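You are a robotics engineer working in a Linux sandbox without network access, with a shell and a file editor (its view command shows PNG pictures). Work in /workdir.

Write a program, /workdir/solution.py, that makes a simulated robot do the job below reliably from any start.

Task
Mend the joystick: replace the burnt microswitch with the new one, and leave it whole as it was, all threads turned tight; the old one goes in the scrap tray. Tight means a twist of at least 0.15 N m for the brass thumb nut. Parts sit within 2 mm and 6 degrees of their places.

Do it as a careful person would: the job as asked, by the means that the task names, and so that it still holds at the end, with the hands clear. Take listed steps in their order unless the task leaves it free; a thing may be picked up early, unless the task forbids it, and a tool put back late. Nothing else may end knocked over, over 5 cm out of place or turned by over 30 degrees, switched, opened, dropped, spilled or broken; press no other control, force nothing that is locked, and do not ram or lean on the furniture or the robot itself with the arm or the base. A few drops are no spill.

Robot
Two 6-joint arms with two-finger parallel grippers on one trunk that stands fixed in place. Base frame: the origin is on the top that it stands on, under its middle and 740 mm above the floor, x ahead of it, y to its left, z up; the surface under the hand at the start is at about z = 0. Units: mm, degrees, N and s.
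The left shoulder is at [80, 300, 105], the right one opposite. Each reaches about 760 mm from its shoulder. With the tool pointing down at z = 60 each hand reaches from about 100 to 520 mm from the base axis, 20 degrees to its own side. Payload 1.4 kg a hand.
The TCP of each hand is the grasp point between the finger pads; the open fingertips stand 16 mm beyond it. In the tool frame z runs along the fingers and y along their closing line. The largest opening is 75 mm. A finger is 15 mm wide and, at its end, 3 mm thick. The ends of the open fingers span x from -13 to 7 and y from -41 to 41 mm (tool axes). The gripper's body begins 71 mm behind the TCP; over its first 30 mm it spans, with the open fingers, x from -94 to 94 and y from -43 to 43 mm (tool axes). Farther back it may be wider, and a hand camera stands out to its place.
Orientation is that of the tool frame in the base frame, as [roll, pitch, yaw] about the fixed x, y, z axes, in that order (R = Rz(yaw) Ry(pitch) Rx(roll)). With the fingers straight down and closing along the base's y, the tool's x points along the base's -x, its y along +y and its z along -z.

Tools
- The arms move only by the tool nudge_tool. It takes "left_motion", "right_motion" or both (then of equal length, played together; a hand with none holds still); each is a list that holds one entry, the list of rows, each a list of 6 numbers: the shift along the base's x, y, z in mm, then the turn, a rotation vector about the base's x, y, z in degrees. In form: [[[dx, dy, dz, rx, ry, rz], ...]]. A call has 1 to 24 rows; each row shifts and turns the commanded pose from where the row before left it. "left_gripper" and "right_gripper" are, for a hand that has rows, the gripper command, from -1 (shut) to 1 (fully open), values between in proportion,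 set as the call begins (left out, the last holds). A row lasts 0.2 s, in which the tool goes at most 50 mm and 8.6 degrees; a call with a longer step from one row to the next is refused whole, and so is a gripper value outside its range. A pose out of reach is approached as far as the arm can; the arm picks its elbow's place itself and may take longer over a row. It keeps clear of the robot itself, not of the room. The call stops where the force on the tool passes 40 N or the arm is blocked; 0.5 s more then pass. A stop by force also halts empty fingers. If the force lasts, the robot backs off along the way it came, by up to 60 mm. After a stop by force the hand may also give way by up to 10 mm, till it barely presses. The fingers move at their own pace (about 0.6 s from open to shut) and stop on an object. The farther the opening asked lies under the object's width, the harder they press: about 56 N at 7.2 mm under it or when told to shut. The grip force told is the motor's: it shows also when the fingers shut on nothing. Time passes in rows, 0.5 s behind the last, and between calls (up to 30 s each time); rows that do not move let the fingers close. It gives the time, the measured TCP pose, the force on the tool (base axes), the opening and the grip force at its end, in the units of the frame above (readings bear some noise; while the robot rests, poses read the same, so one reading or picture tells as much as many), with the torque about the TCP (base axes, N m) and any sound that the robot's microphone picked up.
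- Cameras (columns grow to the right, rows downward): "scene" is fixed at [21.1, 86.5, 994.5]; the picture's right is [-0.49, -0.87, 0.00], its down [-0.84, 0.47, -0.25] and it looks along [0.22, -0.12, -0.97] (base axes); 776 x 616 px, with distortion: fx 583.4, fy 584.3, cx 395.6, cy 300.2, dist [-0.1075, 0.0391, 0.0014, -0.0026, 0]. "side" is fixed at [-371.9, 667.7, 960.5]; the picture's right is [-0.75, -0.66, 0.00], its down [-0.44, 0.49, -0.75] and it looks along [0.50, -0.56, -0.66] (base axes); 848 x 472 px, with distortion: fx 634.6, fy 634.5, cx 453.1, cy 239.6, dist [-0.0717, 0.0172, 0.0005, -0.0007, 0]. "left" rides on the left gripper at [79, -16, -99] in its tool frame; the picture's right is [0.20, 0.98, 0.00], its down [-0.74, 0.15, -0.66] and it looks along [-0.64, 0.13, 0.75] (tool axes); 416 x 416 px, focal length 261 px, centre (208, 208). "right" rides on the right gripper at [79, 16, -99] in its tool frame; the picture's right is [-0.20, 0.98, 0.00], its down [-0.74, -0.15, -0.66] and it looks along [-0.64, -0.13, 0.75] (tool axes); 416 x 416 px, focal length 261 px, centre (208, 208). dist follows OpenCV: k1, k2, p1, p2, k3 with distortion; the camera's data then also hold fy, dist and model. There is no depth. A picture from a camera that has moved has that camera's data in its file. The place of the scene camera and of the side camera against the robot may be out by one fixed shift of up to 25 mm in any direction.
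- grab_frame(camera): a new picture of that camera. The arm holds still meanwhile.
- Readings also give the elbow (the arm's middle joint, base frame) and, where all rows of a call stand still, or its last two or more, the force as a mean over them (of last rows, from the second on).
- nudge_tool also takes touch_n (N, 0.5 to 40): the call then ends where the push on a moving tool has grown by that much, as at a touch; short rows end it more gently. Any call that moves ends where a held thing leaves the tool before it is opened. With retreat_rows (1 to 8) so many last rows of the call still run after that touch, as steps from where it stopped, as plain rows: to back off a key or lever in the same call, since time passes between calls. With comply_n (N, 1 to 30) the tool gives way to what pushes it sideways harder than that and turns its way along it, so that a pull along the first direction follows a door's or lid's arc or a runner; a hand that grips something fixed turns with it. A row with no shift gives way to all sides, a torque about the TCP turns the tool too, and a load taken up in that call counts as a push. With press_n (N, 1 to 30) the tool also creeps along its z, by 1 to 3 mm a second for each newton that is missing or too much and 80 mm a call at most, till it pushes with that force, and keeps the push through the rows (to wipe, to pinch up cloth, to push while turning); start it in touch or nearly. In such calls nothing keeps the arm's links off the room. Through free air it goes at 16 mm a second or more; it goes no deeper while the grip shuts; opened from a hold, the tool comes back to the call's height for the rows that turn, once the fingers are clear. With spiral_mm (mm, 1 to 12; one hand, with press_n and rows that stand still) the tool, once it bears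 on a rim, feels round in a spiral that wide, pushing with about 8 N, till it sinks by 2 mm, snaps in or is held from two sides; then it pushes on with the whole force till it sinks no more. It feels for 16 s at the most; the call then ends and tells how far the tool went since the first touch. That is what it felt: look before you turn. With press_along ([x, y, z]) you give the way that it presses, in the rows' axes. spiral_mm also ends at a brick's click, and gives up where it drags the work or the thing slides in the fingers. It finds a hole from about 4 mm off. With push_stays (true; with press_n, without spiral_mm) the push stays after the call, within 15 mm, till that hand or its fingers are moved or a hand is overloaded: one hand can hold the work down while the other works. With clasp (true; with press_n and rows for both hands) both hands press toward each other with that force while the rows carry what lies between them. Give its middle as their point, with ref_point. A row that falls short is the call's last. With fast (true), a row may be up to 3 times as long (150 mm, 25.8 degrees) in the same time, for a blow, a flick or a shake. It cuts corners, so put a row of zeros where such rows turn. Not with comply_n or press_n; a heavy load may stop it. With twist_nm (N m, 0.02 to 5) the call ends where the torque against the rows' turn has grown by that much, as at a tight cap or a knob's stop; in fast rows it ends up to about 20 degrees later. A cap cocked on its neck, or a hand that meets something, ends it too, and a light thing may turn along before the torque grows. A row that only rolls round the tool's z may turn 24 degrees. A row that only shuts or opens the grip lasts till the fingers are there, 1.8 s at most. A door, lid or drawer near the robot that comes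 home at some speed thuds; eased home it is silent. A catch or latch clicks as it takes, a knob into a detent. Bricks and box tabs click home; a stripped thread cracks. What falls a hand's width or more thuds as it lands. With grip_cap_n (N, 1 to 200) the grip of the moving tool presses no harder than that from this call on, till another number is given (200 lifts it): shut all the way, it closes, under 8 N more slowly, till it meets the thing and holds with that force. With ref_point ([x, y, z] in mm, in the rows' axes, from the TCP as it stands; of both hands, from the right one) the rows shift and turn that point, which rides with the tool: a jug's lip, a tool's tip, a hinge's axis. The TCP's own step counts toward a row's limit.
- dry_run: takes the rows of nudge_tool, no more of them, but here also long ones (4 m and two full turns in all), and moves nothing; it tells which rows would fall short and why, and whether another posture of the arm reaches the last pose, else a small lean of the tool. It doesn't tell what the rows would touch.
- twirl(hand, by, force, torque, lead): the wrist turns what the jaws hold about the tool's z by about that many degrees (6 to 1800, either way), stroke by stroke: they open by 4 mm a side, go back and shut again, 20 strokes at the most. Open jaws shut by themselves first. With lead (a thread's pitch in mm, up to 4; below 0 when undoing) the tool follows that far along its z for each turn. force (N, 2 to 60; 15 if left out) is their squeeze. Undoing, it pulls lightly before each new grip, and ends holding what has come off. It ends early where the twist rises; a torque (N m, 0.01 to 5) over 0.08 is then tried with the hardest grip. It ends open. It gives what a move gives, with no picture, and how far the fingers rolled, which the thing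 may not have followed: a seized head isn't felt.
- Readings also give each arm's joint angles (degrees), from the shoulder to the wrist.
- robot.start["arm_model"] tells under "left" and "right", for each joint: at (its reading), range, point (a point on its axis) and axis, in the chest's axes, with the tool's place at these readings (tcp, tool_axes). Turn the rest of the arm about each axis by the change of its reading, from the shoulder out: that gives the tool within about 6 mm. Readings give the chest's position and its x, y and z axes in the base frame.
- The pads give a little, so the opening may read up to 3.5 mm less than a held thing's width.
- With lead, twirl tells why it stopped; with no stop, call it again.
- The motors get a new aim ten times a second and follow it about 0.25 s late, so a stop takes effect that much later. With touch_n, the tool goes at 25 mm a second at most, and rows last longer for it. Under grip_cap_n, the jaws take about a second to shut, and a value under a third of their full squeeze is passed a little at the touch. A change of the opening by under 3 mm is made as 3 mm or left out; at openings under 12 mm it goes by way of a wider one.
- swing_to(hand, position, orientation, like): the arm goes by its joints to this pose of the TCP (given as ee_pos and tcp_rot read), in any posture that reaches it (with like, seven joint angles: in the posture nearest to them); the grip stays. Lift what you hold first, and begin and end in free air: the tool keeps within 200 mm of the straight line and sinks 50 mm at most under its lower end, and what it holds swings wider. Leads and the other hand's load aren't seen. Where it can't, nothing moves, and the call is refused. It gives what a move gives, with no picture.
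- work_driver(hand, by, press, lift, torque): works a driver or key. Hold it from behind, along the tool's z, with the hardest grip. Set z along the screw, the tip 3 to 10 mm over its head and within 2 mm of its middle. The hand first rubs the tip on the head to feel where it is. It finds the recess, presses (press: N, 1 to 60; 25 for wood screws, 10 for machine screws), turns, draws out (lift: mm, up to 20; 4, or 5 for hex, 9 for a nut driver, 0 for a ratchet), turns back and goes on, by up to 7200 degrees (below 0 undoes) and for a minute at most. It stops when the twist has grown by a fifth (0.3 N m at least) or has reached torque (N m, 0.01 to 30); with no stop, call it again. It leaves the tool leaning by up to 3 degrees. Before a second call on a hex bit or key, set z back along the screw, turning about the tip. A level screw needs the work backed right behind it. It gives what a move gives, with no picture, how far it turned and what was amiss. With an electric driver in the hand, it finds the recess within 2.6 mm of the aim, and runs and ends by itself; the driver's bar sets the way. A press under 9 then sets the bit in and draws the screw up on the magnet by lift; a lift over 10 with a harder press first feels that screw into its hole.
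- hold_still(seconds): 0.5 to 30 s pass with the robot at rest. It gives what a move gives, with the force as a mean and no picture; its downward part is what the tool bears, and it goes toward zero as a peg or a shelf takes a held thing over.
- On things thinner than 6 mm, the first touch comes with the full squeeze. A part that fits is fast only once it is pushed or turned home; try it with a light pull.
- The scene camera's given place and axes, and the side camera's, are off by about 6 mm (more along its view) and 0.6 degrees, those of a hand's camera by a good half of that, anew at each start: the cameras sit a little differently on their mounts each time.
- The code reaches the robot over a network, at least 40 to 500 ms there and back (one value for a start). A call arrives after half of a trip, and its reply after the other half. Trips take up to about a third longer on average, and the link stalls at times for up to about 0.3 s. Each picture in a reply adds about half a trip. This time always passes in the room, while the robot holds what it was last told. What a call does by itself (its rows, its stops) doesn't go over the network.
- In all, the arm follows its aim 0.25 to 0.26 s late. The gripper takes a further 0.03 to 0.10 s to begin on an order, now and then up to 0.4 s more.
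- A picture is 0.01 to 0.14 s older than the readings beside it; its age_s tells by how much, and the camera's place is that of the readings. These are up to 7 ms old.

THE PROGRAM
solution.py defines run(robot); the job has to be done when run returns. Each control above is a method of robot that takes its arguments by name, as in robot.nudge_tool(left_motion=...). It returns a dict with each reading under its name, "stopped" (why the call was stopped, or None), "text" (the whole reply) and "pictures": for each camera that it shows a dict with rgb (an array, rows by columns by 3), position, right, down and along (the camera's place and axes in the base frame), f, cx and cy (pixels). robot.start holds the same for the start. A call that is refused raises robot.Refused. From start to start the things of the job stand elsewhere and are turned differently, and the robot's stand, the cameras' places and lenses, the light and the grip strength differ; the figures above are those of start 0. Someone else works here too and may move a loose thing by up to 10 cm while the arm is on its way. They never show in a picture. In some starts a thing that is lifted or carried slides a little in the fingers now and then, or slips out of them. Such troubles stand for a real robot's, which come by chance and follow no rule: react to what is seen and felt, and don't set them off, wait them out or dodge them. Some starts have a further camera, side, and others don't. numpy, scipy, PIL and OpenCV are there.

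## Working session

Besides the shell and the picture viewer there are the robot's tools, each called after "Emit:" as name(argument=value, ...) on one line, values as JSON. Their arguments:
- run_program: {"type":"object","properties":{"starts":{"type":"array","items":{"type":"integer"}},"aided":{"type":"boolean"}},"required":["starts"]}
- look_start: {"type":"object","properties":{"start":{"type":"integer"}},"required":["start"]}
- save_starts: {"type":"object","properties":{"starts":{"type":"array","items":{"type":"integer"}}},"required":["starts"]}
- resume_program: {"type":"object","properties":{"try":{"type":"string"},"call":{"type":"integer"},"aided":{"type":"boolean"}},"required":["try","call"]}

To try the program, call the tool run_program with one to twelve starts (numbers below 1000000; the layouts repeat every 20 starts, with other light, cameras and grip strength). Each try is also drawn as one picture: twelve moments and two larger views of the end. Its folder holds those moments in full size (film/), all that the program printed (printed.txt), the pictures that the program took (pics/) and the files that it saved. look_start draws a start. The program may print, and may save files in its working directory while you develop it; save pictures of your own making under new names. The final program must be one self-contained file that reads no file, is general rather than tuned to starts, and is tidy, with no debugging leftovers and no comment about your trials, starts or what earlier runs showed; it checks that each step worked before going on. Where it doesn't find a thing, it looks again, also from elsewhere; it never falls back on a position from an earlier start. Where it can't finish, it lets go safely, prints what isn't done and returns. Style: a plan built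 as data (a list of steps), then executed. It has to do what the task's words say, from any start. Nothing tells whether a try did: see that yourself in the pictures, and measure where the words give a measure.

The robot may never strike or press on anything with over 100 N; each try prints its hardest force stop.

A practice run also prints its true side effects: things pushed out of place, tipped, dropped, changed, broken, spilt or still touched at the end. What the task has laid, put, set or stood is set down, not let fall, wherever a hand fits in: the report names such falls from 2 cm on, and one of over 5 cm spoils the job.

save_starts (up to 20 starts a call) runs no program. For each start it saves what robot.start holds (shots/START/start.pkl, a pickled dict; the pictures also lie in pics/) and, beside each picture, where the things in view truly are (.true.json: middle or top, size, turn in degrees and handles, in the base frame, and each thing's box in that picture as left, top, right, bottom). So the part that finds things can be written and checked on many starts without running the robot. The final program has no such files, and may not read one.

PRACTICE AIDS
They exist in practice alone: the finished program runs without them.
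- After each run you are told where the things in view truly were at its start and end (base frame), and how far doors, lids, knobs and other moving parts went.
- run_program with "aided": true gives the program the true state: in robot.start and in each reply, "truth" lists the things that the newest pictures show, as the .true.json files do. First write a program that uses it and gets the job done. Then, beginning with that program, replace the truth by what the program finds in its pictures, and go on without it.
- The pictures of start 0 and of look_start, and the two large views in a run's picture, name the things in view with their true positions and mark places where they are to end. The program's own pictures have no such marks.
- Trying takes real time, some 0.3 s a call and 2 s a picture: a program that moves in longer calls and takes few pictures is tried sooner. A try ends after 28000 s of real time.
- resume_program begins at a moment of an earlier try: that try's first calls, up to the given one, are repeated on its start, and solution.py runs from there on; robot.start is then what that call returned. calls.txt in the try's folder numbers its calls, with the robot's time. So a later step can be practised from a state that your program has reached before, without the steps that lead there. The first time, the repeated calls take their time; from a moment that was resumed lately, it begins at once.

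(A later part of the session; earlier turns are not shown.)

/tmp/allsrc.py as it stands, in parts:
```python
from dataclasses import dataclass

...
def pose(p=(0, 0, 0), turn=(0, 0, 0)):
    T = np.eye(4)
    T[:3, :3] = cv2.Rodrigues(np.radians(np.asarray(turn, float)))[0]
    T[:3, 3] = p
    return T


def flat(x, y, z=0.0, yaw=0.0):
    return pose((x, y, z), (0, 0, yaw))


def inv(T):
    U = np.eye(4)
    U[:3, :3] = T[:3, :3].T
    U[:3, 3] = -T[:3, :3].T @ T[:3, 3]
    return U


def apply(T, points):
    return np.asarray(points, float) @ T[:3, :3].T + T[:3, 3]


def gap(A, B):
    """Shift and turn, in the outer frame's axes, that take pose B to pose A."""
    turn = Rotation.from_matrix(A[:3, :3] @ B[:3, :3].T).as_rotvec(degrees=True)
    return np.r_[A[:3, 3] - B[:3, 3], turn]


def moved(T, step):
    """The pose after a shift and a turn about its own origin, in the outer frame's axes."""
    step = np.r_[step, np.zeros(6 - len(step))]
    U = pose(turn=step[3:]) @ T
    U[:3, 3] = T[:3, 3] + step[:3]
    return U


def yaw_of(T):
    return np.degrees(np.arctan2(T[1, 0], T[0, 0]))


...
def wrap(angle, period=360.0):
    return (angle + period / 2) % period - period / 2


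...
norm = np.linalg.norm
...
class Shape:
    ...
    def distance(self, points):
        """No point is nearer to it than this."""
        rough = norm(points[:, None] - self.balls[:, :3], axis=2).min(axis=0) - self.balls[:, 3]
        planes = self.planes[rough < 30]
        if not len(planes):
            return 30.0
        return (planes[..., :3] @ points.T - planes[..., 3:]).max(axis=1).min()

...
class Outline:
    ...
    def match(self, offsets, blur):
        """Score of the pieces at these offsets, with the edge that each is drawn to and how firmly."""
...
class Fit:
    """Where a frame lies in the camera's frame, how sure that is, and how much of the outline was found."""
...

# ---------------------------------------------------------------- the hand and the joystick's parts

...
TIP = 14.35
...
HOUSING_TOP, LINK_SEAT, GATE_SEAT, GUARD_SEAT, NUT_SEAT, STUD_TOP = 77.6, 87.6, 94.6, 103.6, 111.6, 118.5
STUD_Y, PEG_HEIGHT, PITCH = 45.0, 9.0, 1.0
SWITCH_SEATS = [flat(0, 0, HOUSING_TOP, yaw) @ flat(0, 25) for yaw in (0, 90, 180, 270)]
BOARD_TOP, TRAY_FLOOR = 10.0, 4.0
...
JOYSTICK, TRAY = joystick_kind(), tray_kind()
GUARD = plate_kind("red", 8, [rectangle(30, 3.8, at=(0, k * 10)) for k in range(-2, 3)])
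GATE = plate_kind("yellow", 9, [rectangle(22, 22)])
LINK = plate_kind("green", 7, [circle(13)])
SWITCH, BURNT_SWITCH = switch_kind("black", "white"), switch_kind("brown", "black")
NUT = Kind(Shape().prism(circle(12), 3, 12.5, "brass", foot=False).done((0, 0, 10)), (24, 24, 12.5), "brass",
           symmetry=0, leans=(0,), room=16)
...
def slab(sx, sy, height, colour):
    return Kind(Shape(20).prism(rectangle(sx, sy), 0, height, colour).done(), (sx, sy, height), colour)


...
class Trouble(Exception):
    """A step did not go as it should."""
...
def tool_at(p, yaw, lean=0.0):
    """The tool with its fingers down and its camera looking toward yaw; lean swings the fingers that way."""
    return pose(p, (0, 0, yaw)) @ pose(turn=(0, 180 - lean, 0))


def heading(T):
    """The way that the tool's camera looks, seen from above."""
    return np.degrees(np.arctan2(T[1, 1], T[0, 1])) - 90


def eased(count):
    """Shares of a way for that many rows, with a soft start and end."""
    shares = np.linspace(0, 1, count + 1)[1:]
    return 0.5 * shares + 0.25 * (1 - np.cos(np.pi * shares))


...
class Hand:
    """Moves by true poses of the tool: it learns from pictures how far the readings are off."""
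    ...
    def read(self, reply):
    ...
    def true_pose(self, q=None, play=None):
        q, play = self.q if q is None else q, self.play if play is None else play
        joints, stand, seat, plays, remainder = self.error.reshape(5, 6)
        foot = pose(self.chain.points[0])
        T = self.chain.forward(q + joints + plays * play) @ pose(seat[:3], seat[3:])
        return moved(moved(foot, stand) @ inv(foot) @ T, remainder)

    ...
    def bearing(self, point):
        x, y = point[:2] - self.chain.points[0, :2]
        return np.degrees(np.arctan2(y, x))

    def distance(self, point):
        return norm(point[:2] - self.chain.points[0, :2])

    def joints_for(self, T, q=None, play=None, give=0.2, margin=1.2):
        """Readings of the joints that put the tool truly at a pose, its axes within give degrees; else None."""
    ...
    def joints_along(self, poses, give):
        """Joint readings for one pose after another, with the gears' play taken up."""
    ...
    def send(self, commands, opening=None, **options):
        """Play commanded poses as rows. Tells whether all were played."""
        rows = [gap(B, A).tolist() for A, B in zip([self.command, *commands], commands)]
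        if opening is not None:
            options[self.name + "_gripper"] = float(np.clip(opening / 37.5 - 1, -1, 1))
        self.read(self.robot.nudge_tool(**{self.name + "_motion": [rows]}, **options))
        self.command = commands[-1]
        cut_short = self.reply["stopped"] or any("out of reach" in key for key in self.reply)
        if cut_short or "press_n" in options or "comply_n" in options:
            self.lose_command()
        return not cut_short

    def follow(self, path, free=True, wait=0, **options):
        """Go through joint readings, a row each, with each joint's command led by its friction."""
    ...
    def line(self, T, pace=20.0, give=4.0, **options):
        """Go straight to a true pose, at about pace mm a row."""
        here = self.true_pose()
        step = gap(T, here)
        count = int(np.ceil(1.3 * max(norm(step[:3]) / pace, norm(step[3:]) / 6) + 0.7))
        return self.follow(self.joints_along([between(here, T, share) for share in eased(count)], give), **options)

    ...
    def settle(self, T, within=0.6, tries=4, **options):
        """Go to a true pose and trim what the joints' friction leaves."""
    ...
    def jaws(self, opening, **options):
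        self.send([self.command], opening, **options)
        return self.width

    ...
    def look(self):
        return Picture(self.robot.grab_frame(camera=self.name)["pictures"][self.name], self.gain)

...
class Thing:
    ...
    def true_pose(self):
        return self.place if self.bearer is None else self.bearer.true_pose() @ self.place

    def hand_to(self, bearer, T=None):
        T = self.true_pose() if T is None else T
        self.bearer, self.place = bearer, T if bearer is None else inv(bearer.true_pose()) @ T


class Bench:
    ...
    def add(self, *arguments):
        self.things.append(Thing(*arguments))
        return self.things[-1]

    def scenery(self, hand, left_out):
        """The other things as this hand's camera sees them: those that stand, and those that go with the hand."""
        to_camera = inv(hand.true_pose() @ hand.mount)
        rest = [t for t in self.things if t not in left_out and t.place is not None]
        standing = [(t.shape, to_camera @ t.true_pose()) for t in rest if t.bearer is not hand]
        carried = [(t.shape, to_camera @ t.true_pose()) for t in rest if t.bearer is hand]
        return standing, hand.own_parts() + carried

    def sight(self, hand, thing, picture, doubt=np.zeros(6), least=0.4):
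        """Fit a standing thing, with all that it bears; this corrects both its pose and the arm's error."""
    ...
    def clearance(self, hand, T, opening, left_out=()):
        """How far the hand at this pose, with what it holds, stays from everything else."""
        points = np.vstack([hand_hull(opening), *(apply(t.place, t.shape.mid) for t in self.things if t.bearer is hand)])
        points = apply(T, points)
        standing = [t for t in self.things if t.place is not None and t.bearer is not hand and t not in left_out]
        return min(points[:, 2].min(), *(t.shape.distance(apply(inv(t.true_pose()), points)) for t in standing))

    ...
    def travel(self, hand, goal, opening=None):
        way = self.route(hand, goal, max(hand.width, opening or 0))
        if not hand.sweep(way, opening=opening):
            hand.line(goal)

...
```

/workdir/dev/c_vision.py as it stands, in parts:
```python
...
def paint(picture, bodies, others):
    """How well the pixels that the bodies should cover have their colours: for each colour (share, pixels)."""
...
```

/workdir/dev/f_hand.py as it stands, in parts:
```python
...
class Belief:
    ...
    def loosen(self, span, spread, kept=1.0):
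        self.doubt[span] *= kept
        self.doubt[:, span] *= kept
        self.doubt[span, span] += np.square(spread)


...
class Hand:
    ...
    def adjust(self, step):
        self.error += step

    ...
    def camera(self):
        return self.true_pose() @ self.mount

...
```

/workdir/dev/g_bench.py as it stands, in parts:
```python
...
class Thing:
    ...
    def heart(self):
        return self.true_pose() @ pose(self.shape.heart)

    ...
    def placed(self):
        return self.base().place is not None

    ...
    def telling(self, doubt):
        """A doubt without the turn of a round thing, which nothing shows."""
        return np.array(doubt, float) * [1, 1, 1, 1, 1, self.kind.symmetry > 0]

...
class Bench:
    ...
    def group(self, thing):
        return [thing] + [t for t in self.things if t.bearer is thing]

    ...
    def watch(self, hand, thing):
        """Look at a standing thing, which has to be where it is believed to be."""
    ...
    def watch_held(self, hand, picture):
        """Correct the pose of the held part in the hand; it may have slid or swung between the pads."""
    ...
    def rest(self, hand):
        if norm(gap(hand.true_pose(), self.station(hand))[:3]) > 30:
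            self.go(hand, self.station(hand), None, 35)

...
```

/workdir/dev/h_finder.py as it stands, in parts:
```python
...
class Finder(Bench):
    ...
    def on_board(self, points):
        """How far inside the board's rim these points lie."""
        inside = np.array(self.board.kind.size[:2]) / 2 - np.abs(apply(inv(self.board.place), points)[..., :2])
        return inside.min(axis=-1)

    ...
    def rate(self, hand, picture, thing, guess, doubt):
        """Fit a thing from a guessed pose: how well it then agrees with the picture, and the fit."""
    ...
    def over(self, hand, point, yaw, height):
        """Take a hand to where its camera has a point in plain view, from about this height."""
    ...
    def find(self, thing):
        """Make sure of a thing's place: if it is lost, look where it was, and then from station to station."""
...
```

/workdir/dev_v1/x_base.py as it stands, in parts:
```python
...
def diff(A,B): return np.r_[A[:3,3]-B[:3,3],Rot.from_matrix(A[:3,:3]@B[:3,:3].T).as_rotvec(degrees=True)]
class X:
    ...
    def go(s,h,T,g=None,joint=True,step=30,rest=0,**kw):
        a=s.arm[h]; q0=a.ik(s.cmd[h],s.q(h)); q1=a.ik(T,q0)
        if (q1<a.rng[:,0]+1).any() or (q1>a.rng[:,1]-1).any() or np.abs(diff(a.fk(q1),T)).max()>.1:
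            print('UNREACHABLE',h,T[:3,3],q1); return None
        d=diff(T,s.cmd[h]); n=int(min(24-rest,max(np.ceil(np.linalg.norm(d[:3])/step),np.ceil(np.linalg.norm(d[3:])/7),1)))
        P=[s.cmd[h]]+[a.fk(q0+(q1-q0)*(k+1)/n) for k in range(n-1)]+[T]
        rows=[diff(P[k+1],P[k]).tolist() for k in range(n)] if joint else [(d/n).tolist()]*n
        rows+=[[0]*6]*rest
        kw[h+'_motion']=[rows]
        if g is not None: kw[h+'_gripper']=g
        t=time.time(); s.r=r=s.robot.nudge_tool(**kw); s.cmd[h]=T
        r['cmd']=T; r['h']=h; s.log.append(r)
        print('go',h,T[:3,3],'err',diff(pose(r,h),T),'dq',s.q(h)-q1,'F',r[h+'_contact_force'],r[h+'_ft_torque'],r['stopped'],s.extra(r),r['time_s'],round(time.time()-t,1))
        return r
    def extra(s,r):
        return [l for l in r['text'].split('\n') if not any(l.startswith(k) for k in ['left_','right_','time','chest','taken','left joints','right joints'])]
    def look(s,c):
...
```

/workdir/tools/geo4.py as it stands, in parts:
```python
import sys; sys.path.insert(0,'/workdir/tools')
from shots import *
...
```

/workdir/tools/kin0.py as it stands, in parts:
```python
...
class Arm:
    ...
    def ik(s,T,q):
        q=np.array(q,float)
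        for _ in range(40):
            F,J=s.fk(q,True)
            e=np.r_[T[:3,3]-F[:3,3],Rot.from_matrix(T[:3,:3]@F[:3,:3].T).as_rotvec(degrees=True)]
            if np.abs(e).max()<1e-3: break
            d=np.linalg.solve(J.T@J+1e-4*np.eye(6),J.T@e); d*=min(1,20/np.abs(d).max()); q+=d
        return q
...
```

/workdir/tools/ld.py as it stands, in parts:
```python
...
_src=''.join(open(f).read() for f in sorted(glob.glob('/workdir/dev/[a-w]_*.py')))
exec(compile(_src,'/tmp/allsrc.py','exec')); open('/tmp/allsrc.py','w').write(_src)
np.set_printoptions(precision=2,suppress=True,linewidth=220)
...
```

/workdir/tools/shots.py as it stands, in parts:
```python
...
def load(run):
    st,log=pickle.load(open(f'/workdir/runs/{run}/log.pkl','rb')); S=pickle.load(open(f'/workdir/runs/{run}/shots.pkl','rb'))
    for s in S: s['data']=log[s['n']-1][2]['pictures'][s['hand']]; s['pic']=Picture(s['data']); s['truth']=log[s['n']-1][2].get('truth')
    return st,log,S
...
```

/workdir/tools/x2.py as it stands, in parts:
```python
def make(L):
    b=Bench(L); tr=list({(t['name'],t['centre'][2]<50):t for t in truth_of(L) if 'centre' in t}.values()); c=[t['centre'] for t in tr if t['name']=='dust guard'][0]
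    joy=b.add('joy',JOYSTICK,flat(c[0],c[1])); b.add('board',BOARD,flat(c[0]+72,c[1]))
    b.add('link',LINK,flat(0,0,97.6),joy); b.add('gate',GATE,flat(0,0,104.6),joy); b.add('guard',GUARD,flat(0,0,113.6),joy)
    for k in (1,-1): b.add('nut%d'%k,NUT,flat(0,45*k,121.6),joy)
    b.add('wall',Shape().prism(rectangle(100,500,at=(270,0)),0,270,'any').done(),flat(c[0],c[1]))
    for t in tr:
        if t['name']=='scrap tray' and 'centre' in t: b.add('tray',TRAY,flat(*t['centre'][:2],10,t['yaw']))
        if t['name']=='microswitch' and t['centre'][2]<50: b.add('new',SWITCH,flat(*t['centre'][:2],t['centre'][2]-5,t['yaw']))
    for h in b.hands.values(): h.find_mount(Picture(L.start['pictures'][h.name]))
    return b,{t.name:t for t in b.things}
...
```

```bash
cd /workdir && cat > dev/i_carry.py <<'E'
# ---------------------------------------------------------------- picking up and setting down

TIP_GAP = 2.8      # of the fingertips over what the gripped part stands on
SQUEEZE = 3.5      # by which the jaws are told to shut further than the part lets them


def raised(T, height):
    return moved(T, (0, 0, height))


def grips(kind):
    """Poses of the tool, in a part's frame, that hold it across its x; each with what speaks against it."""
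    for rank, lean in enumerate(kind.leans):
        for yaw in (-90, 90) if kind.symmetry else range(0, 360, 30):
            T = tool_at((0, 0, 0), yaw, lean)
            tip = apply(T, (0, 0, TIP))
            cost = 40 * rank + 60 * (kind.symmetry == 360 and yaw > 0)
            yield cost, moved(T, (0, 0, TIP_GAP + 5.7 * np.sin(np.radians(lean))) - tip)


def strain(hand, tool):
    """What speaks against a pose of the tool: a long or very short reach and a wrist rolled far round."""
    reach, roll = hand.distance(tool[:3, 3]), abs(wrap(heading(tool) - hand.bearing(tool[:3, 3])))
    return 0.6 * max(reach - 290, 0) + max(190 - reach, 0) + 0.1 * roll + max(roll - 95, 0)


class Carrier(Finder):
    """Takes parts from place to place."""

    def headroom(self, part, T):
        """How far a part has to go straight up from this pose to be free."""
        for thing in self.things:
            if thing.kind is JOYSTICK and thing.placed():
                x, y, z = (inv(thing.true_pose()) @ T)[:3, 3]
                if max(abs(x), abs(y)) < 60 and z > HOUSING_TOP - 5:
                    return 5 + (PEG_HEIGHT if part.kind.symmetry == 360 else max(STUD_TOP - z, 0))
        return 20.0

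    def reaches(self, hand, part, T, grip, room):
        """Whether a hand can come down on a part at this pose with this grip, that far from other things."""
        tool, opening = T @ grip, part.kind.size[0] + part.kind.room
        q = hand.joints_for(tool, give=0.3, margin=3)
        return (q is not None and hand.joints_for(raised(tool, self.headroom(part, T)), q, give=1.2) is not None
                and self.clearance(hand, tool, opening, [part, self.board], load=False) > room)

    def way(self, part, goals, hands=None, room=0.8, start=None):
        """The best hand, grip and goal for taking a part to one of some goals (cost, pose); else None."""
        if start is None and isinstance(part.bearer, Hand):
            holds = [(0, part.bearer, inv(part.place))] * (part.bearer in (hands or self.hands))
        else:
            start = part.true_pose() if start is None else start
            holds = [(cost + strain(hand, start @ grip), hand, grip) for hand in hands or self.hands
                     for cost, grip in grips(part.kind) if self.reaches(hand, part, start, grip, 0.8)]
        goals = iter(goals)
        while holds and (batch := list(islice(goals, 30))):
            offers = [(a + b + strain(hand, T @ grip), hand, grip, T) for a, hand, grip in holds for b, T in batch]
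            for _, hand, grip, T in sorted(offers, key=lambda offer: offer[0])[:150]:
                if self.reaches(hand, part, T, grip, room):
                    return hand, grip, T
        return None

    def free_places(self, part, near):
        """Poses on the board where a part would lie well apart from all else: (cost, pose), the nearest first."""
        sx, sy, _ = np.array(self.board.kind.size) / 2
        cells = apply(self.board.place, [(x, y, BOARD_TOP) for x in np.arange(-sx, sx, 12) for y in np.arange(-sy, sy, 15)])
        others = [t for t in self.things if t.placed() and t.bearer is None and t not in (part, self.board, self.beyond)]
        spread = np.linspace(-0.5, 0.5, 7)
        footprint = np.array([(x, y, 0.5) for x in spread for y in spread]) * part.kind.size
        for p in cells[np.argsort(norm(cells[:, :2] - near[:2], axis=1))]:
            for yaw in range(0, 180, 45):
                T = flat(*p, yaw_of(self.board.place) + yaw)
                points = apply(T, footprint)
                if self.on_board(points).min() > 10 and all(
                        t.shape.distance(apply(inv(t.true_pose()), points)) > (29 if t.kind.leans and not t.kind.size[0] > 40 else 14)
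                        for t in others):
                    yield from ((norm(p[:2] - near[:2]), T @ flat(0, 0, 0, turn)) for turn in (0, 180))

    def fetch(self, part, goals, hands=None, room=0.8):
        """Get a part into a hand that can take it to one of the goals, if need be by way of the board."""
        self.locate(part)
        way = self.way(part, goals(), hands, room)
        if way is None:
            middle = np.array([self.board.place[0, 3] - 60, np.clip(part.true_pose()[1, 3], -60, 60)])
            halts = (halt for halt in islice(self.free_places(part, middle), 600) if self.way(part, goals(), hands, room, halt[1]))
            relay = self.way(part, halts, room=8)
            if relay is None:
                raise Trouble(f"no hand can take the {part.name} to its place")
            self.pick(part, *relay[:2])
            self.set_down(part, relay[2])
            return self.fetch(part, goals, hands, room)
        self.pick(part, *way[:2])
        return way[2]

    def locate(self, part):
        self.find(part.base())

    def pick(self, part, hand, grip):
        if part.bearer is hand:
            return
        base, width = part.base(), part.kind.size[0]
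        self.travel(hand, raised(part.true_pose() @ grip, part.kind.size[2] + 12), width + part.kind.room)
        self.watch(hand, base)
        hand.settle(raised(part.true_pose() @ grip, part.kind.size[2] + 3), 1.5, 2, pace=6)
        hand.line(part.true_pose() @ grip, 4)
        self.watch(hand, base)
        hand.settle(part.true_pose() @ grip, 0.8, 3)
        self.clasp(hand, part)
        hand.line(raised(hand.true_pose(), self.headroom(part, part.true_pose())), 3.5, free=False)
        if not self.watch_held(hand, hand.look()):
            print(f"The {part.name} does not show clearly in the hand.")

    def clasp(self, hand, part):
        """Shut the jaws on a part; they bring it square and into their middle."""
        width = part.kind.size[0]
        hand.jaws(width - SQUEEZE)
        if hand.squeeze < 4 or not width - SQUEEZE + 0.7 < hand.width < width + 2:
            hand.jaws(width + part.kind.room)
            hand.line(raised(hand.true_pose(), part.kind.size[2] + 10), 6, give=15, free=False)
            part.base().lost = True
            raise Trouble(f"the fingers missed the {part.name}")
        self.belief.loosen(part.base().span, part.base().telling(2 * CREEP))
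        part.hand_to(hand)
        across = part.place[:3, 0] * np.sign(part.place[1, 0]) if part.kind.symmetry else np.array([0, 1, 0])
        part.place = moved(part.place, (0, -apply(part.place, part.shape.heart)[1], 0, *np.degrees(np.cross(across, (0, 1, 0)))))

    def sink(self, hand, T, short):
        """Go gently down toward a pose. Tells whether the hand got to within that much of it."""
        hand.line(T, 2.5, free=False)
        return hand.true_pose()[2, 3] - T[2, 3] < short

    def release(self, hand, bearer, T, doubt=np.zeros(6)):
        """Let go of the held part, which now lies at this pose, and draw the hand up."""
        part, tool = hand.held, hand.true_pose()
        hand.line(raised(tool, 0.3), free=False, opening=None)
        part.hand_to(bearer, T, doubt)
        hand.jaws(part.kind.size[0] + part.kind.room)
        hand.line(raised(tool, part.kind.size[2] + 12), 5, give=12, free=False)

    def lower(self, hand, T):
        """Bring the held part down on to a level top, to about this pose."""
        part = hand.held
        self.watch_held(hand, hand.look())
        hand.line(raised(T @ inv(part.place), 4), 6)
        for depth in range(2, 14, 3):
            if not self.sink(hand, raised(T @ inv(part.place), -depth), 1.5):
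                break
        x, y = part.true_pose()[:2, 3]
        return flat(x, y, T[2, 3], yaw_of(part.true_pose()))

    def set_down(self, part, T):
        hand = part.bearer
        self.travel(hand, raised(T @ inv(part.place), 18))
        self.release(hand, None, self.lower(hand, T), (1.5, 1.5, 0.1, 0.1, 0.1, 1.5))
        self.watch(hand, part)


E
cat > dev/j_mend.py <<'E'
# ---------------------------------------------------------------- the work on the joystick

NUT_GRIP = TIP + TIP_GAP                 # of the TCP over a nut's underside
THREAD = STUD_TOP - 0.5 - NUT_SEAT       # how far a nut goes from free to tight
FEELING = ((0, 0), (0, 0), (1.3, 0), (-1.3, 0), (0, 1.3), (0, -1.3))   # shifts, in the tool's axes, of one try after another


class Mender(Carrier):
    def __init__(self, robot):
        super().__init__(robot)
        self.joystick = self.add("joystick", JOYSTICK)
        self.tray = self.add("scrap tray", TRAY)
        self.add("new switch", SWITCH)
        for name, kind, z in (("link board", LINK, LINK_SEAT), ("gate plate", GATE, GATE_SEAT), ("dust guard", GUARD, GUARD_SEAT)):
            self.add(name, kind, flat(0, 0, z), self.joystick)
        for name, side in (("left nut", 1), ("right nut", -1)):
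            self.add(name, NUT, flat(0, side * STUD_Y, NUT_SEAT), self.joystick)

    def named(self, name):
        return next(thing for thing in self.things if thing.name == name)

    def seat_of(self, part):
        return self.joystick.true_pose() @ part.seat

    # --- plates and switches

    def park(self, part):
        """Take a part out and lay it on the board."""
        self.find(self.joystick)
        self.locate(part)
        if part.bearer is None and part.place[2, 3] < BOARD_TOP + 3:
            return
        self.set_down(part, self.fetch(part, lambda: self.free_places(part, self.joystick.place[:2, 3]), room=8))

    def identify(self, new):
        """Tell the burnt switch from the sound ones by its colour; its seat is the new switch's."""
        self.find(self.joystick)
        hand = min(self.hands, key=lambda hand: hand.distance(self.joystick.place[:3, 3]))
        votes = np.zeros(len(SWITCH_SEATS))
        for turn in (0, 50, -50):
            middle = self.joystick.heart()[:3, 3]
            if not self.over(hand, middle, hand.bearing(middle) + turn, 55):
                continue
            picture = self.watch(hand, self.joystick)
            for k, seat in enumerate(SWITCH_SEATS):
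                bodies = [(BURNT_SWITCH.shape, inv(hand.camera()) @ self.joystick.place @ seat)]
                votes[k] += paint(picture, bodies, sum(self.scenery(hand), [])).get("brown", (0, 0))[0]
            if np.diff(np.sort(votes))[-1] > 0.35:
                for k, seat in enumerate(SWITCH_SEATS):
                    name, kind = ("burnt switch", BURNT_SWITCH) if k == votes.argmax() else ("sound switch", SWITCH)
                    self.add(name, kind, seat, self.joystick)
                new.seat = SWITCH_SEATS[votes.argmax()]
                return
        raise Trouble("no switch looks burnt")

    def scrap(self, part):
        """Take a part out and lay it in the scrap tray."""
        self.find(self.joystick)
        self.find(self.tray)
        goal = self.fetch(part, lambda: [(0, self.tray.place @ flat(0, 0, TRAY_FLOOR, yaw)) for yaw in range(0, 360, 15)], room=-9)
        hand, goal = part.bearer, inv(self.tray.place) @ goal
        self.travel(hand, raised(self.tray.place @ goal @ inv(part.place), 40))
        self.watch(hand, self.tray)
        hand.line(raised(self.tray.place @ goal @ inv(part.place), 26), 8)
        self.release(hand, None, self.lower(hand, self.tray.place @ goal), (1.5, 1.5, 0.3, 0.1, 0.1, 2))
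        hand.line(raised(hand.true_pose(), 14), 8, give=12)
        self.watch(hand, part)

    def aim(self, hand, part):
        picture = self.watch(hand, self.joystick)
        self.watch_held(hand, picture)

    def mount(self, part):
        """Lower a part over its studs or pegs, on to its seat."""
        self.find(self.joystick)
        turns = (0, 180)[:1 + (part.kind.symmetry == 180)]
        goal = self.fetch(part, lambda: [(turn, self.seat_of(part) @ flat(0, 0, 0, turn)) for turn in turns])
        part.seat = inv(self.joystick.place) @ goal
        hand, entry = part.bearer, self.headroom(part, goal) - 5

        def tool(height, shift=(0, 0)):
            T = raised(self.seat_of(part), height) @ inv(part.place)
            return moved(T, flat(0, 0, 0, heading(T))[:3, :2] @ shift)

        self.travel(hand, tool(entry + 12))
        for shift in FEELING:
            self.aim(hand, part)
            hand.line(tool(entry + 4, shift), 4)
            hand.settle(tool(entry + 2.5, shift), 0.5, 3)
            if self.sink(hand, tool(entry - 5.5, shift), 3) and self.sink(hand, tool(-2), 3.3):
                self.release(hand, self.joystick, self.seat_of(part))
                return self.check_seated(hand, part)
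            self.belief.loosen(self.joystick.span, 3 * CREEP)
            hand.line(tool(entry + 9), 4, free=False)
        raise Trouble(f"the {part.name} does not go down on to its seat")

    def check_seated(self, hand, part):
        self.belief.loosen(self.joystick.span, 3 * CREEP)
        found = self.match(hand, self.watch(hand, self.joystick), [part], (1.5, 1.5, 1.5, 2, 2, 3))
        if not found.good or norm(found.step[:3]) > 1.9 or norm(found.step[3:]) > 4.5:
            part.adjust(found.step if found.good else np.zeros(6))
            part.hand_to(None, None, (2, 2, 2, 2, 2, 3))
            part.lost = not found.good
            raise Trouble(f"the {part.name} does not sit in its place")

    # --- thumb nuts

    def nut_hand(self, nut):
        """The hand nearest to a nut's stud, and the two headings between which it can roll there."""
        point = raised(self.seat_of(nut), THREAD + NUT_GRIP)[:3, 3]
        hand = min(self.hands, key=lambda hand: hand.distance(point))
        ends = []
        for sense in (-1, 1):
            yaws = (hand.bearing(point) + sense * roll for roll in range(124, 20, -4))
            ends.append(next((yaw for yaw in yaws if hand.joints_for(tool_at(point, yaw), give=0.3, margin=4) is not None), None))
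        if None in ends:
            raise Trouble(f"no hand reaches the {nut.name}")
        return hand, *ends

    def on_nut(self, nut, yaw, height=0.0):
        """The tool's pose round a nut on its stud."""
        return tool_at(raised(self.joystick.true_pose() @ nut.place, NUT_GRIP + height)[:3, 3], yaw)

    def straddle(self, hand, nut, yaw):
        """Bring the open fingers down on both sides of a nut."""
        self.travel(hand, self.on_nut(nut, yaw, 18), NUT.size[0] + NUT.room, give=10)
        self.watch(hand, self.joystick)
        hand.settle(self.on_nut(nut, yaw, 13), 1.5, 2, give=8)
        hand.line(self.on_nut(nut, yaw), 5)
        self.watch(hand, self.joystick)
        hand.settle(self.on_nut(nut, yaw), 1.0, 2)

    def stroke(self, hand, nut, start, end, squeeze=None, press=0.0, pace=20, **options):
        """Roll round a nut's axis. With a squeeze the nut comes along its thread. Tells whether the roll was finished."""
        rise = (end - start) / 360 * PITCH if squeeze else 0.0
        poses = [self.on_nut(nut, start + (end - start) * s, rise * s - press) for s in eased(int(abs(end - start) / pace) + 1)]
        opening = NUT.size[0] + (-squeeze if squeeze else NUT.room)
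        through = hand.follow(hand.joints_along(poses, 4), free=not squeeze, wait=1, opening=opening, fast=pace > 8, **options)
        if squeeze:
            if hand.squeeze < 4 or abs(hand.width - NUT.size[0]) > 3.6:
                raise Trouble(f"the fingers have no hold on the {nut.name}")
            nut.place[2, 3] += (end - start - wrap(end - heading(hand.true_pose()) + 60 * np.sign(start - end)) + 60 * np.sign(start - end)) / 360 * PITCH
        return through

    def comes_off(self, hand, nut, yaw):
        """Pull lightly on the gripped nut."""
        level = self.on_nut(nut, yaw)[2, 3]
        for height, least in ((4, 2.0), (8, 5.5)):
            hand.line(self.on_nut(nut, yaw, height), 2.5, free=False)
            if hand.true_pose()[2, 3] - level < least:
                hand.line(self.on_nut(nut, yaw), free=False)
                return False
        return True

    def unscrew(self, nut):
        """Turn a nut off its stud and lay it on the board."""
        self.find(self.joystick)
        if nut.bearer is self.joystick:
            hand, low, high = self.nut_hand(nut)
            self.straddle(hand, nut, low)
            for count in range(20):
                self.stroke(hand, nut, low, high, 7 if count == 0 else 3)
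                nut.place[2, 3] = min(nut.place[2, 3], NUT_SEAT + THREAD)
                if nut.place[2, 3] > NUT_SEAT + THREAD - 0.3 and self.comes_off(hand, nut, high):
                    break
                self.stroke(hand, nut, high, low)
                if count % 3 == 0:
                    self.watch(hand, self.joystick)
            else:
                raise Trouble(f"the {nut.name} does not come off")
            nut.hand_to(hand, flat(*raised(hand.true_pose(), -NUT_GRIP)[:3, 3], heading(hand.true_pose()) - 90))
        self.park(nut)

    def start_nut(self, nut):
        """Set a nut on its stud and turn it till the thread holds."""
        hand, low, high = self.nut_hand(nut)
        self.fetch(nut, lambda: [(0, raised(self.seat_of(nut), THREAD) @ flat(0, 0, 0, yaw)) for yaw in range(0, 360, 30)], [hand])

        def tool(height):
            T = tool_at((0, 0, 0), high)
            return moved(T, raised(self.seat_of(nut), THREAD + height)[:3, 3] - apply(T, nut.place[:3, 3]))

        self.travel(hand, tool(10), give=8)
        self.aim(hand, nut)
        hand.line(tool(4), 3)
        hand.settle(tool(2.5), 0.5, 3)
        self.sink(hand, tool(-2), 9)
        nut.hand_to(self.joystick, raised(self.seat_of(nut), THREAD))
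        for count in range(3):
            self.stroke(hand, nut, high, low, 3, press=2)
            self.stroke(hand, nut, low, high)
        return hand, low, high


E
sed -i 's/^from dataclasses import dataclass$/from dataclasses import dataclass\nfrom itertools import islice/' dev/a_geom.py
cat > tools/xp.py <<'E'
# experiment harness: exec'd by solution.py during development
import glob,sys,pickle,json,time,os,builtins,traceback,copy
exec(open('/workdir/tools/ld.py').read())
_out=open('dev.txt','w')
def print(*a,**k): builtins.print(*a,**k,file=_out,flush=True)
class Log:
    def __init__(s,robot): s.r=robot; s.first=s.start=robot.start; s.Refused=robot.Refused; s.log=[]; s.verbose=False
    def __getattr__(s,n):
        if n.startswith('__'): raise AttributeError(n)
        def f(**k):
            r=getattr(s.r,n)(**k); s.log.append((n,k,r))
            ex=[l for l in r['text'].split('\n') if not any(l.startswith(p) for p in ['left_','right_','time','chest','taken','left joints','right joints'])]
            if n!='grab_frame' and (r['stopped'] or n!='nudge_tool' or s.verbose or ex): print('   #%d'%len(s.log),n,{a:b for a,b in k.items() if 'motion' not in a},r['stopped'],ex,r.get('time_s'))
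            return r
        return f
    def save(s): pickle.dump((s.start,s.log),open('log.pkl','wb')); pickle.dump(SHOTS,open('shots.pkl','wb'))
def last_truth(L,*names):
    for n,k,r in L.log[::-1]:
        if 'truth' in r: return [(t['name'][:6],t['centre'],t['yaw'],t['tilt']) for t in r['truth'] if 'tilt' in t and any(a in t['name'] for a in names)]
SHOTS=[]; CUR={}
def state(b):
    return copy.deepcopy(dict(hands=[{k:v for k,v in h.__dict__.items() if k not in('chain','robot','held','belief','reply')} for h in b.hands],doubt=b.belief.doubt,
        things=[(t.name,[k for k,v in globals().items() if v is t.kind and k.isupper()] or (*t.kind.size,t.kind.colour),t.place,t.bearer and t.bearer.name,t.lost,t.seat,{k:v for k,v in t.__dict__.items() if k not in('belief','name','kind','shape','place','bearer','lost','seat','span')}) for t in b.things]))
def restore(b,st):
    for h,d in zip(b.hands,st['hands']): h.__dict__.update(copy.deepcopy(d)); h.held=None
    for k,(name,kind,place,bearer,lost,seat,extra) in enumerate(copy.deepcopy(st['things'])):
        kind=globals()[kind[0]] if isinstance(kind,list) else slab(*kind)
        if k>=len(b.things): b.add(name,kind)
        t=b.things[k]; t.kind,t.shape,t.place,t.lost,t.seat=kind,kind.shape,place,lost,seat; t.__dict__.update(extra)
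        t.bearer=next((x for x in b.hands+b.things if x.name==bearer),None)
        if isinstance(t.bearer,Hand): t.bearer.held=t
    b.belief.doubt=st['doubt'].copy()
def keep(b,tag):
    L=b.hands[0].robot; n=len(L.log)+CUR.get('offset',0)
    pickle.dump(dict(state=state(b),start=L.first,call=n),open(f'state_{n}.pkl','wb')); print('KEPT',tag,'call',n)
def resume(L,cls,path):
    st=pickle.load(open(path,'rb')); L.first=L.start=st['start']; CUR['offset']=st['call']; b=CUR['b']=cls(L); restore(b,st['state'])
    for h in b.hands: h.reply=L.r.start
    return b
def wrapm(cls,name,before=None,after=None):
    if not hasattr(cls,name): return
    f=getattr(cls,name)
    def g(self,*a,**k):
        if before: before(self,*a,**k)
        r=f(self,*a,**k)
        if after: after(r,self,*a,**k)
        return r
    setattr(cls,name,g)
def num(h): return '#%d'%len(h.robot.log)
def where():
    return '/'.join(f.name for f in traceback.extract_stack() if f.filename=='/tmp/allsrc.py' and f.name not in('look','match','<genexpr>','watch','run','work','attempt'))
def _look(r,h):
    if 'b' in CUR: SHOTS.append(dict(tag=where(),n=len(h.robot.log),hand=h.name,gain=h.gain,state=state(CUR['b'])))
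wrapm(Hand,'look',after=_look)
def _match(r,b,h,pic,group,doubt):
    if 'rate' not in where(): print('    fit',num(h),where().split('/')[-1],group[0].name,'%.2f %d'%(r.share,r.amount),r.step if r.good else 'BAD')
wrapm(Bench,'match',after=_match)
wrapm(Finder,'rate',after=lambda r,b,h,p,t,g,d: r[0]>.1 and print('    rate',num(h),t.name,'%.2f'%r[0],g[:3,3].round(),round(yaw_of(g)),'%.2f %d'%(r[2].share,r[2].amount),r[2].step))
def report(h,T,tag): print('   ',tag,num(h),'miss',gap(h.true_pose(),T),'F',h.force,'w',h.width,h.squeeze,'t',h.reply.get('time_s'))
wrapm(Hand,'line',after=lambda r,h,T,*a,**k: report(h,T,where().split('/')[-1] if 'settle' not in where() else 'trim'))
wrapm(Hand,'jaws',after=lambda r,h,o,**k: print('    jaws',num(h),o,h.width,h.squeeze,h.force))
wrapm(Bench,'go',after=lambda r,b,h,T,*a: print('    go',num(h),h.name,T[:3,3].round(),round(heading(T)),'miss',gap(h.true_pose(),T),'t',h.reply.get('time_s')))
wrapm(Mender,'stroke',after=lambda r,b,h,nut,s,e,*a,**k: print('    stroke',num(h),round(s),round(e),a,k,'miss',gap(h.true_pose(),b.on_nut(nut,e)),'F',h.force,'M',h.reply[h.name+'_ft_torque'][2],'w',h.width,h.squeeze,'h %.2f'%(nut.place[2,3]-NUT_SEAT),'t',h.reply.get('time_s')))
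for _n in ('pick','set_down','park','mount','scrap','unscrew','start_nut','screw_on','tighten','identify','inspect'):
    def _b(b,p,*a,_n=_n,**k): print('==',_n,p.name,num(b.hands[0]),*[x.name if isinstance(x,Hand) else (x[:3,3].round(1),round(yaw_of(x))) for x in a if isinstance(x,(Hand,np.ndarray))])
    wrapm(Mender,_n,before=_b)
E
cat > solution.py <<'E'
exec(open('/workdir/tools/xp.py').read())
def run(robot):
    L=Log(robot)
    try: job(L)
    except Exception: print(traceback.format_exc())
    finally: L.save()
def job(L):
    st=pickle.load(open('/workdir/runs/008_start2/state_end.pkl','rb')); L.first=L.start=st['start']; CUR['offset']=183
    b=CUR['b']=Mender(L)
    for h in b.hands:
        d=dict(st['hands'][h.name]); b.belief.doubt[np.ix_(h.span,h.span)]=d.pop('error_doubt'); h.__dict__.update(d)
    T=st['things']; c=T['joy'][0][:3,3]
    b.joystick.hand_to(None,raised(T['joy'][0],10),(.5,.5,.1,.1,.1,.3))
    b.board.kind=slab(260,600,10,'blue'); b.board.shape=b.board.kind.shape; b.board.hand_to(None,T['board'][0]); b.beyond.hand_to(None,b.board.place@flat(248,0))
    for a,n in (('link','link board'),('gate','gate plate'),('guard','dust guard'),('nut1','left nut'),('nut-1','right nut'),('tray','scrap tray')):
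        b.named(n).hand_to(None,T[a][0],(2,2,.2,.1,.1,1.5))
    new=b.named('new switch'); P=T['new'][0]; print(P)
    new.hand_to(None,P,(4,4,.2,.1,.1,3))
    b.identify(new); keep(b,'id')
    b.scrap(b.named('burnt switch')); print(last_truth(L,'switch')); keep(b,'scrapped')
    h=b.hands[0]
    if b.over(h,b.joystick.heart()[:3,3]+(-25,0,0),0,45): b.watch(h,b.joystick)
    for yaw in (-120,-80,-30,10):
        if b.over(h,new.heart()[:3,3],yaw,40):
            pic=h.look(); P=new.place
            for z in (0,10):
                for a in (0,180):
                    top=apply(P,(0,0,10)); eye=h.camera()[:3,3]; p=eye+(top-eye)*(z+10-eye[2])/(top[2]-eye[2]); b.rate(h,pic,new,flat(p[0],p[1],z,yaw_of(P)+a),(4,4,1,.5,.5,4))
            b.sight(h,new,pic)
    keep(b,'seen')
    b.mount(new); print(last_truth(L,'switch')); keep(b,'switch')
    for n in ('link board','gate plate','dust guard'): b.mount(b.named(n)); print(last_truth(L,n,'joystick')); keep(b,n)
E
cat > tools/mock.py <<'E'
import pickle,sys,runpy,numpy as np,os
sys.path.insert(0,'/workdir/tools')
from kin0 import Arm
from scipy.spatial.transform import Rotation as Rot
class Mock:
    class Refused(Exception): pass
    def __init__(s,n):
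        s.start=pickle.load(open(f'/workdir/shots/{n}/start.pkl','rb')); s.r=dict(s.start)
        s.arm={h:Arm(s.start,h) for h in('left','right')}
        s.q={h:s.arm[h].at.copy() for h in s.arm}; s.T={h:s.arm[h].T0.copy() for h in s.arm}
    def nudge_tool(s,**k):
        r=dict(s.r); r['pictures']={}; r['text']=''; r['stopped']=None
        for h in s.arm:
            if h+'_motion' in k:
                rows=k[h+'_motion'][0]; assert 1<=len(rows)<=24; r['time_s']=round(r['time_s']+.2*len(rows)+.8,1)
                for w in rows:
                    w=np.array(w,float); m=3 if k.get('fast') else 1; assert np.linalg.norm(w[:3])<=50*m and (np.linalg.norm(w[3:])<=8.6*m),w
                    s.T[h][:3,3]+=w[:3]; s.T[h][:3,:3]=Rot.from_rotvec(w[3:],degrees=True).as_matrix()@s.T[h][:3,:3]
                    s.q[h]=s.arm[h].ik(s.T[h],s.q[h])
                r[h+'_ee_pos']=s.T[h][:3,3].round(1).tolist(); r[h+'_tcp_rot']=Rot.from_matrix(s.T[h][:3,:3]).as_euler('xyz',degrees=True).round(1).tolist()
                r[h+'_joint angles']=np.insert(s.q[h],2,0).round(1).tolist()
                if h+'_gripper' in k: r[h+'_grip_width']=(k[h+'_gripper']+1)*37.5+2; r[h+'_gripper_force']=15
        s.r=r; return r
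    def grab_frame(s,camera): return {'pictures':{camera:s.start['pictures'][camera]},'text':'taken','stopped':None}
    def __getattr__(s,n): return lambda **k: dict(s.r)
if __name__=='__main__':
    os.environ['MOCK']=sys.argv[1]; os.makedirs('/tmp/mock',exist_ok=True); os.chdir('/tmp/mock')
    g=runpy.run_path('/workdir/solution.py'); g['run'](Mock(int(sys.argv[1])))
E
cat > tools/plan.py <<'E'
# offline check of the motion planning on a layout: perfect sight, kinematic robot
import sys,os; sys.path.insert(0,'/workdir/tools'); os.makedirs('/tmp/mock/'+sys.argv[1],exist_ok=True); os.chdir('/tmp/mock/'+sys.argv[1])
exec(open('/workdir/tools/xp.py').read())
from mock import Mock
n=int(sys.argv[1]); L=Log(Mock(n)); b=Mender(L)
tr=list({(t['name'],t['centre'][2]<50):t for f in glob.glob(f'/workdir/shots/{n}/pics/*.true.json') for t in json.load(open(f))['things'] if 'centre' in t}.values())
c=[t['centre'] for t in tr if t['name']=='dust guard'][0]
b.joystick.hand_to(None,flat(c[0],c[1],10)); b.board.kind=slab(260,600,10,'blue'); b.board.shape=b.board.kind.shape; b.board.hand_to(None,flat(c[0]+72,c[1])); b.beyond.hand_to(None,b.board.place@flat(248,0))
new=b.named('new switch')
for t in tr:
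    if t['name']=='scrap tray': b.tray.hand_to(None,flat(*t['centre'][:2],10,t['yaw']))
    if t['name']=='microswitch' and t['centre'][2]<50: new.hand_to(None,flat(*t['centre'][:2],t['centre'][2]-5,t['yaw']))
if b.tray.lost: b.tray.hand_to(None,flat(c[0]-8,c[1]-215,10))
if new.lost: new.hand_to(None,flat(c[0]-50,c[1]+160,10,77))
Bench.match=lambda s,h,p,g,d: Fit(np.eye(4),.9,50,np.zeros(6),np.zeros((6,6)),np.zeros(6))
Hand.look=lambda s:None
for h in b.hands: h.lag[:]=0; h.learn_lag=lambda *a:None
def sink(s,h,T,short): h.line(T,2.5,free=False); return short>2
Carrier.sink=sink
t0=time.time()
try:
    for h in b.hands: b.rest(h)
    order=['left nut','right nut']
    for k in order: b.unscrew(b.named(k))
    for k in ('dust guard','gate plate','link board'): b.park(b.named(k))
    for k,seat in enumerate(SWITCH_SEATS): b.add(*(("burnt switch", BURNT_SWITCH) if k==1 else ("sound switch", SWITCH)),seat,b.joystick)
    new.seat=SWITCH_SEATS[1]
    b.scrap(b.named('burnt switch')); b.mount(new)
    for k in ('link board','gate plate','dust guard'): b.mount(b.named(k))
    for k in order[::-1]: b.start_nut(b.named(k)); h=b.nut_hand(b.named(k))[0]; h.line(raised(h.true_pose(),20),give=12)
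    res='ok'
except Exception as e: print(traceback.format_exc()); res=repr(e)
picks=[l.split() for l in open('dev.txt') if l.startswith('== pick') or l.startswith('== set_down')]
builtins.print(n,c[:2],res,'cpu %.0f'%(time.time()-t0),'t',L.r.r['time_s'],''.join(p[5][0] if p[1]=='pick' else '.' for p in picks))
E
python3 tools/plan.py 2; grep -E "^==|Trace|File|Error" /tmp/mock/2/dev.txt
```

```text
2 [248.0, 90.0] Trouble('the fingers have no hold on the left nut') cpu 0 t 18.2 
== unscrew left nut #2
Traceback (most recent call last):
  File "/workdir/tools/plan.py", line 24, in <module>
  File "<string>", line 45, in g
  File "/tmp/allsrc.py", line 1516, in unscrew
  File "<string>", line 45, in g
  File "/tmp/allsrc.py", line 1495, in stroke
```

```bash
cd /workdir && sed -i "s/r\[h+'_grip_width'\]=(k\[h+'_gripper'\]+1)\*37.5+2;/r[h+'_grip_width']=max((k[h+'_gripper']+1)*37.5+2,22);/" tools/mock.py && python3 tools/plan.py 2; grep -E "^==|Trace|File|Error" /tmp/mock/2/dev.txt
```

```text
2 [248.0, 90.0] ok cpu 9 t 503.0 l.l.l.l.l.rllllll
== unscrew left nut #2
== park left nut #26
== pick left nut #26 left (array([ 0. ,  0. , 17.2]), -90)
== set_down left nut #26 (array([346.,  90.,  10.]), 180)
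== unscrew right nut #33
== park right nut #57
== pick right nut #57 left (array([ 0. , -0. , 17.1]), -90)
== set_down right nut #57 (array([334., 165.,  10.]), -135)
== park dust guard #64
== pick dust guard #64 left (array([-0. ,  2.5, 17.9]), 90)
== set_down dust guard #69 (array([322., -30.,  10.]), 90)
== park gate plate #75
== pick gate plate #75 left (array([-0. ,  2.5, 17.9]), 90)
== set_down gate plate #80 (array([262., 240.,  10.]), 90)
== park link board #86
== pick link board #86 left (array([-0. ,  2.5, 17.9]), 90)
== set_down link board #91 (array([358., 285.,  10.]), 45)
== scrap burnt switch #97
== pick burnt switch #97 right (array([-0. ,  3.5, 18.1]), 90)
== mount new switch #111
== pick new switch #111 left (array([-0. ,  3.5, 18.1]), 90)
== mount link board #126
== pick link board #126 left (array([-0. ,  2.5, 17.9]), 90)
== mount gate plate #139
== pick gate plate #139 left (array([-0. ,  2.5, 17.9]), 90)
== mount dust guard #152
== pick dust guard #152 left (array([-0. ,  2.5, 17.9]), 90)
== start_nut right nut #165
== pick right nut #165 left (array([-0. , -0. , 17.2]), -90)
== start_nut left nut #181
== pick left nut #181 left (array([-0. , -0. , 17.2]), -90)
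```

```bash
cd /workdir && seq 0 19 | xargs -P2 -I{} env OMP_NUM_THREADS=1 OPENBLAS_NUM_THREADS=1 python3 tools/plan.py {}
```

```text
1 [198.0, -60.0] Trouble('no clear way for the left arm') cpu 6 t 323.2 r.r.l.r.l.rl
0 [248.0, -10.0] ok cpu 9 t 513.2 l.r.l.r.l.rllrlrl
3 [198.0, -10.0] Trouble('no clear way for the left arm') cpu 0 t 0.0 
2 [248.0, 90.0] ok cpu 9 t 503.0 l.l.l.l.l.rllllll
4 [248.0, 90.0] ok cpu 9 t 509.0 l.l.l.l.l.rrlllll
5 [248.0, 90.0] Trouble('no hand can take the new switch to its place') cpu 5 t 291.6 l.l.l.l.l.r
6 [248.0, 90.0] ok cpu 9 t 507.6 l.l.l.l.l.rrlllll
7 [248.0, -10.0] ok cpu 9 t 512.6 l.r.l.r.l.rllrlrl
8 [248.0, -60.0] ok cpu 9 t 516.8 r.r.l.r.l.rllrlrr
9 [248.0, -10.0] ok cpu 9 t 512.6 l.r.l.r.l.rllrlrl
10 [248.0, -10.0] ok cpu 9 t 514.2 l.r.l.r.l.rllrlrl
11 [248.0, 90.0] ok cpu 10 t 502.0 l.l.l.l.l.rllllll
12 [198.0, 90.0] ok cpu 10 t 502.2 l.l.l.l.r.rlrllll
13 [248.0, -110.0] ok cpu 9 t 495.6 r.r.r.r.r.rrrrrrr
14 [248.0, 90.0] ok cpu 9 t 500.6 l.l.l.l.l.rllllll
15 [248.0, 90.0] ok cpu 10 t 503.2 l.l.l.l.l.rllllll
16 [248.0, -10.0] ok cpu 9 t 520.6 l.r.l.r.r.rlrrlrl
17 [248.0, -10.0] ok cpu 9 t 514.0 l.r.l.r.l.rllrlrl
19 [248.0, -60.0] Trouble('no clear way for the right arm') cpu 6 t 304.4 r.r.r.r.r.rr
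18 [248.0, -10.0] ok cpu 9 t 511.0 l.r.l.r.l.rllrlrl
```

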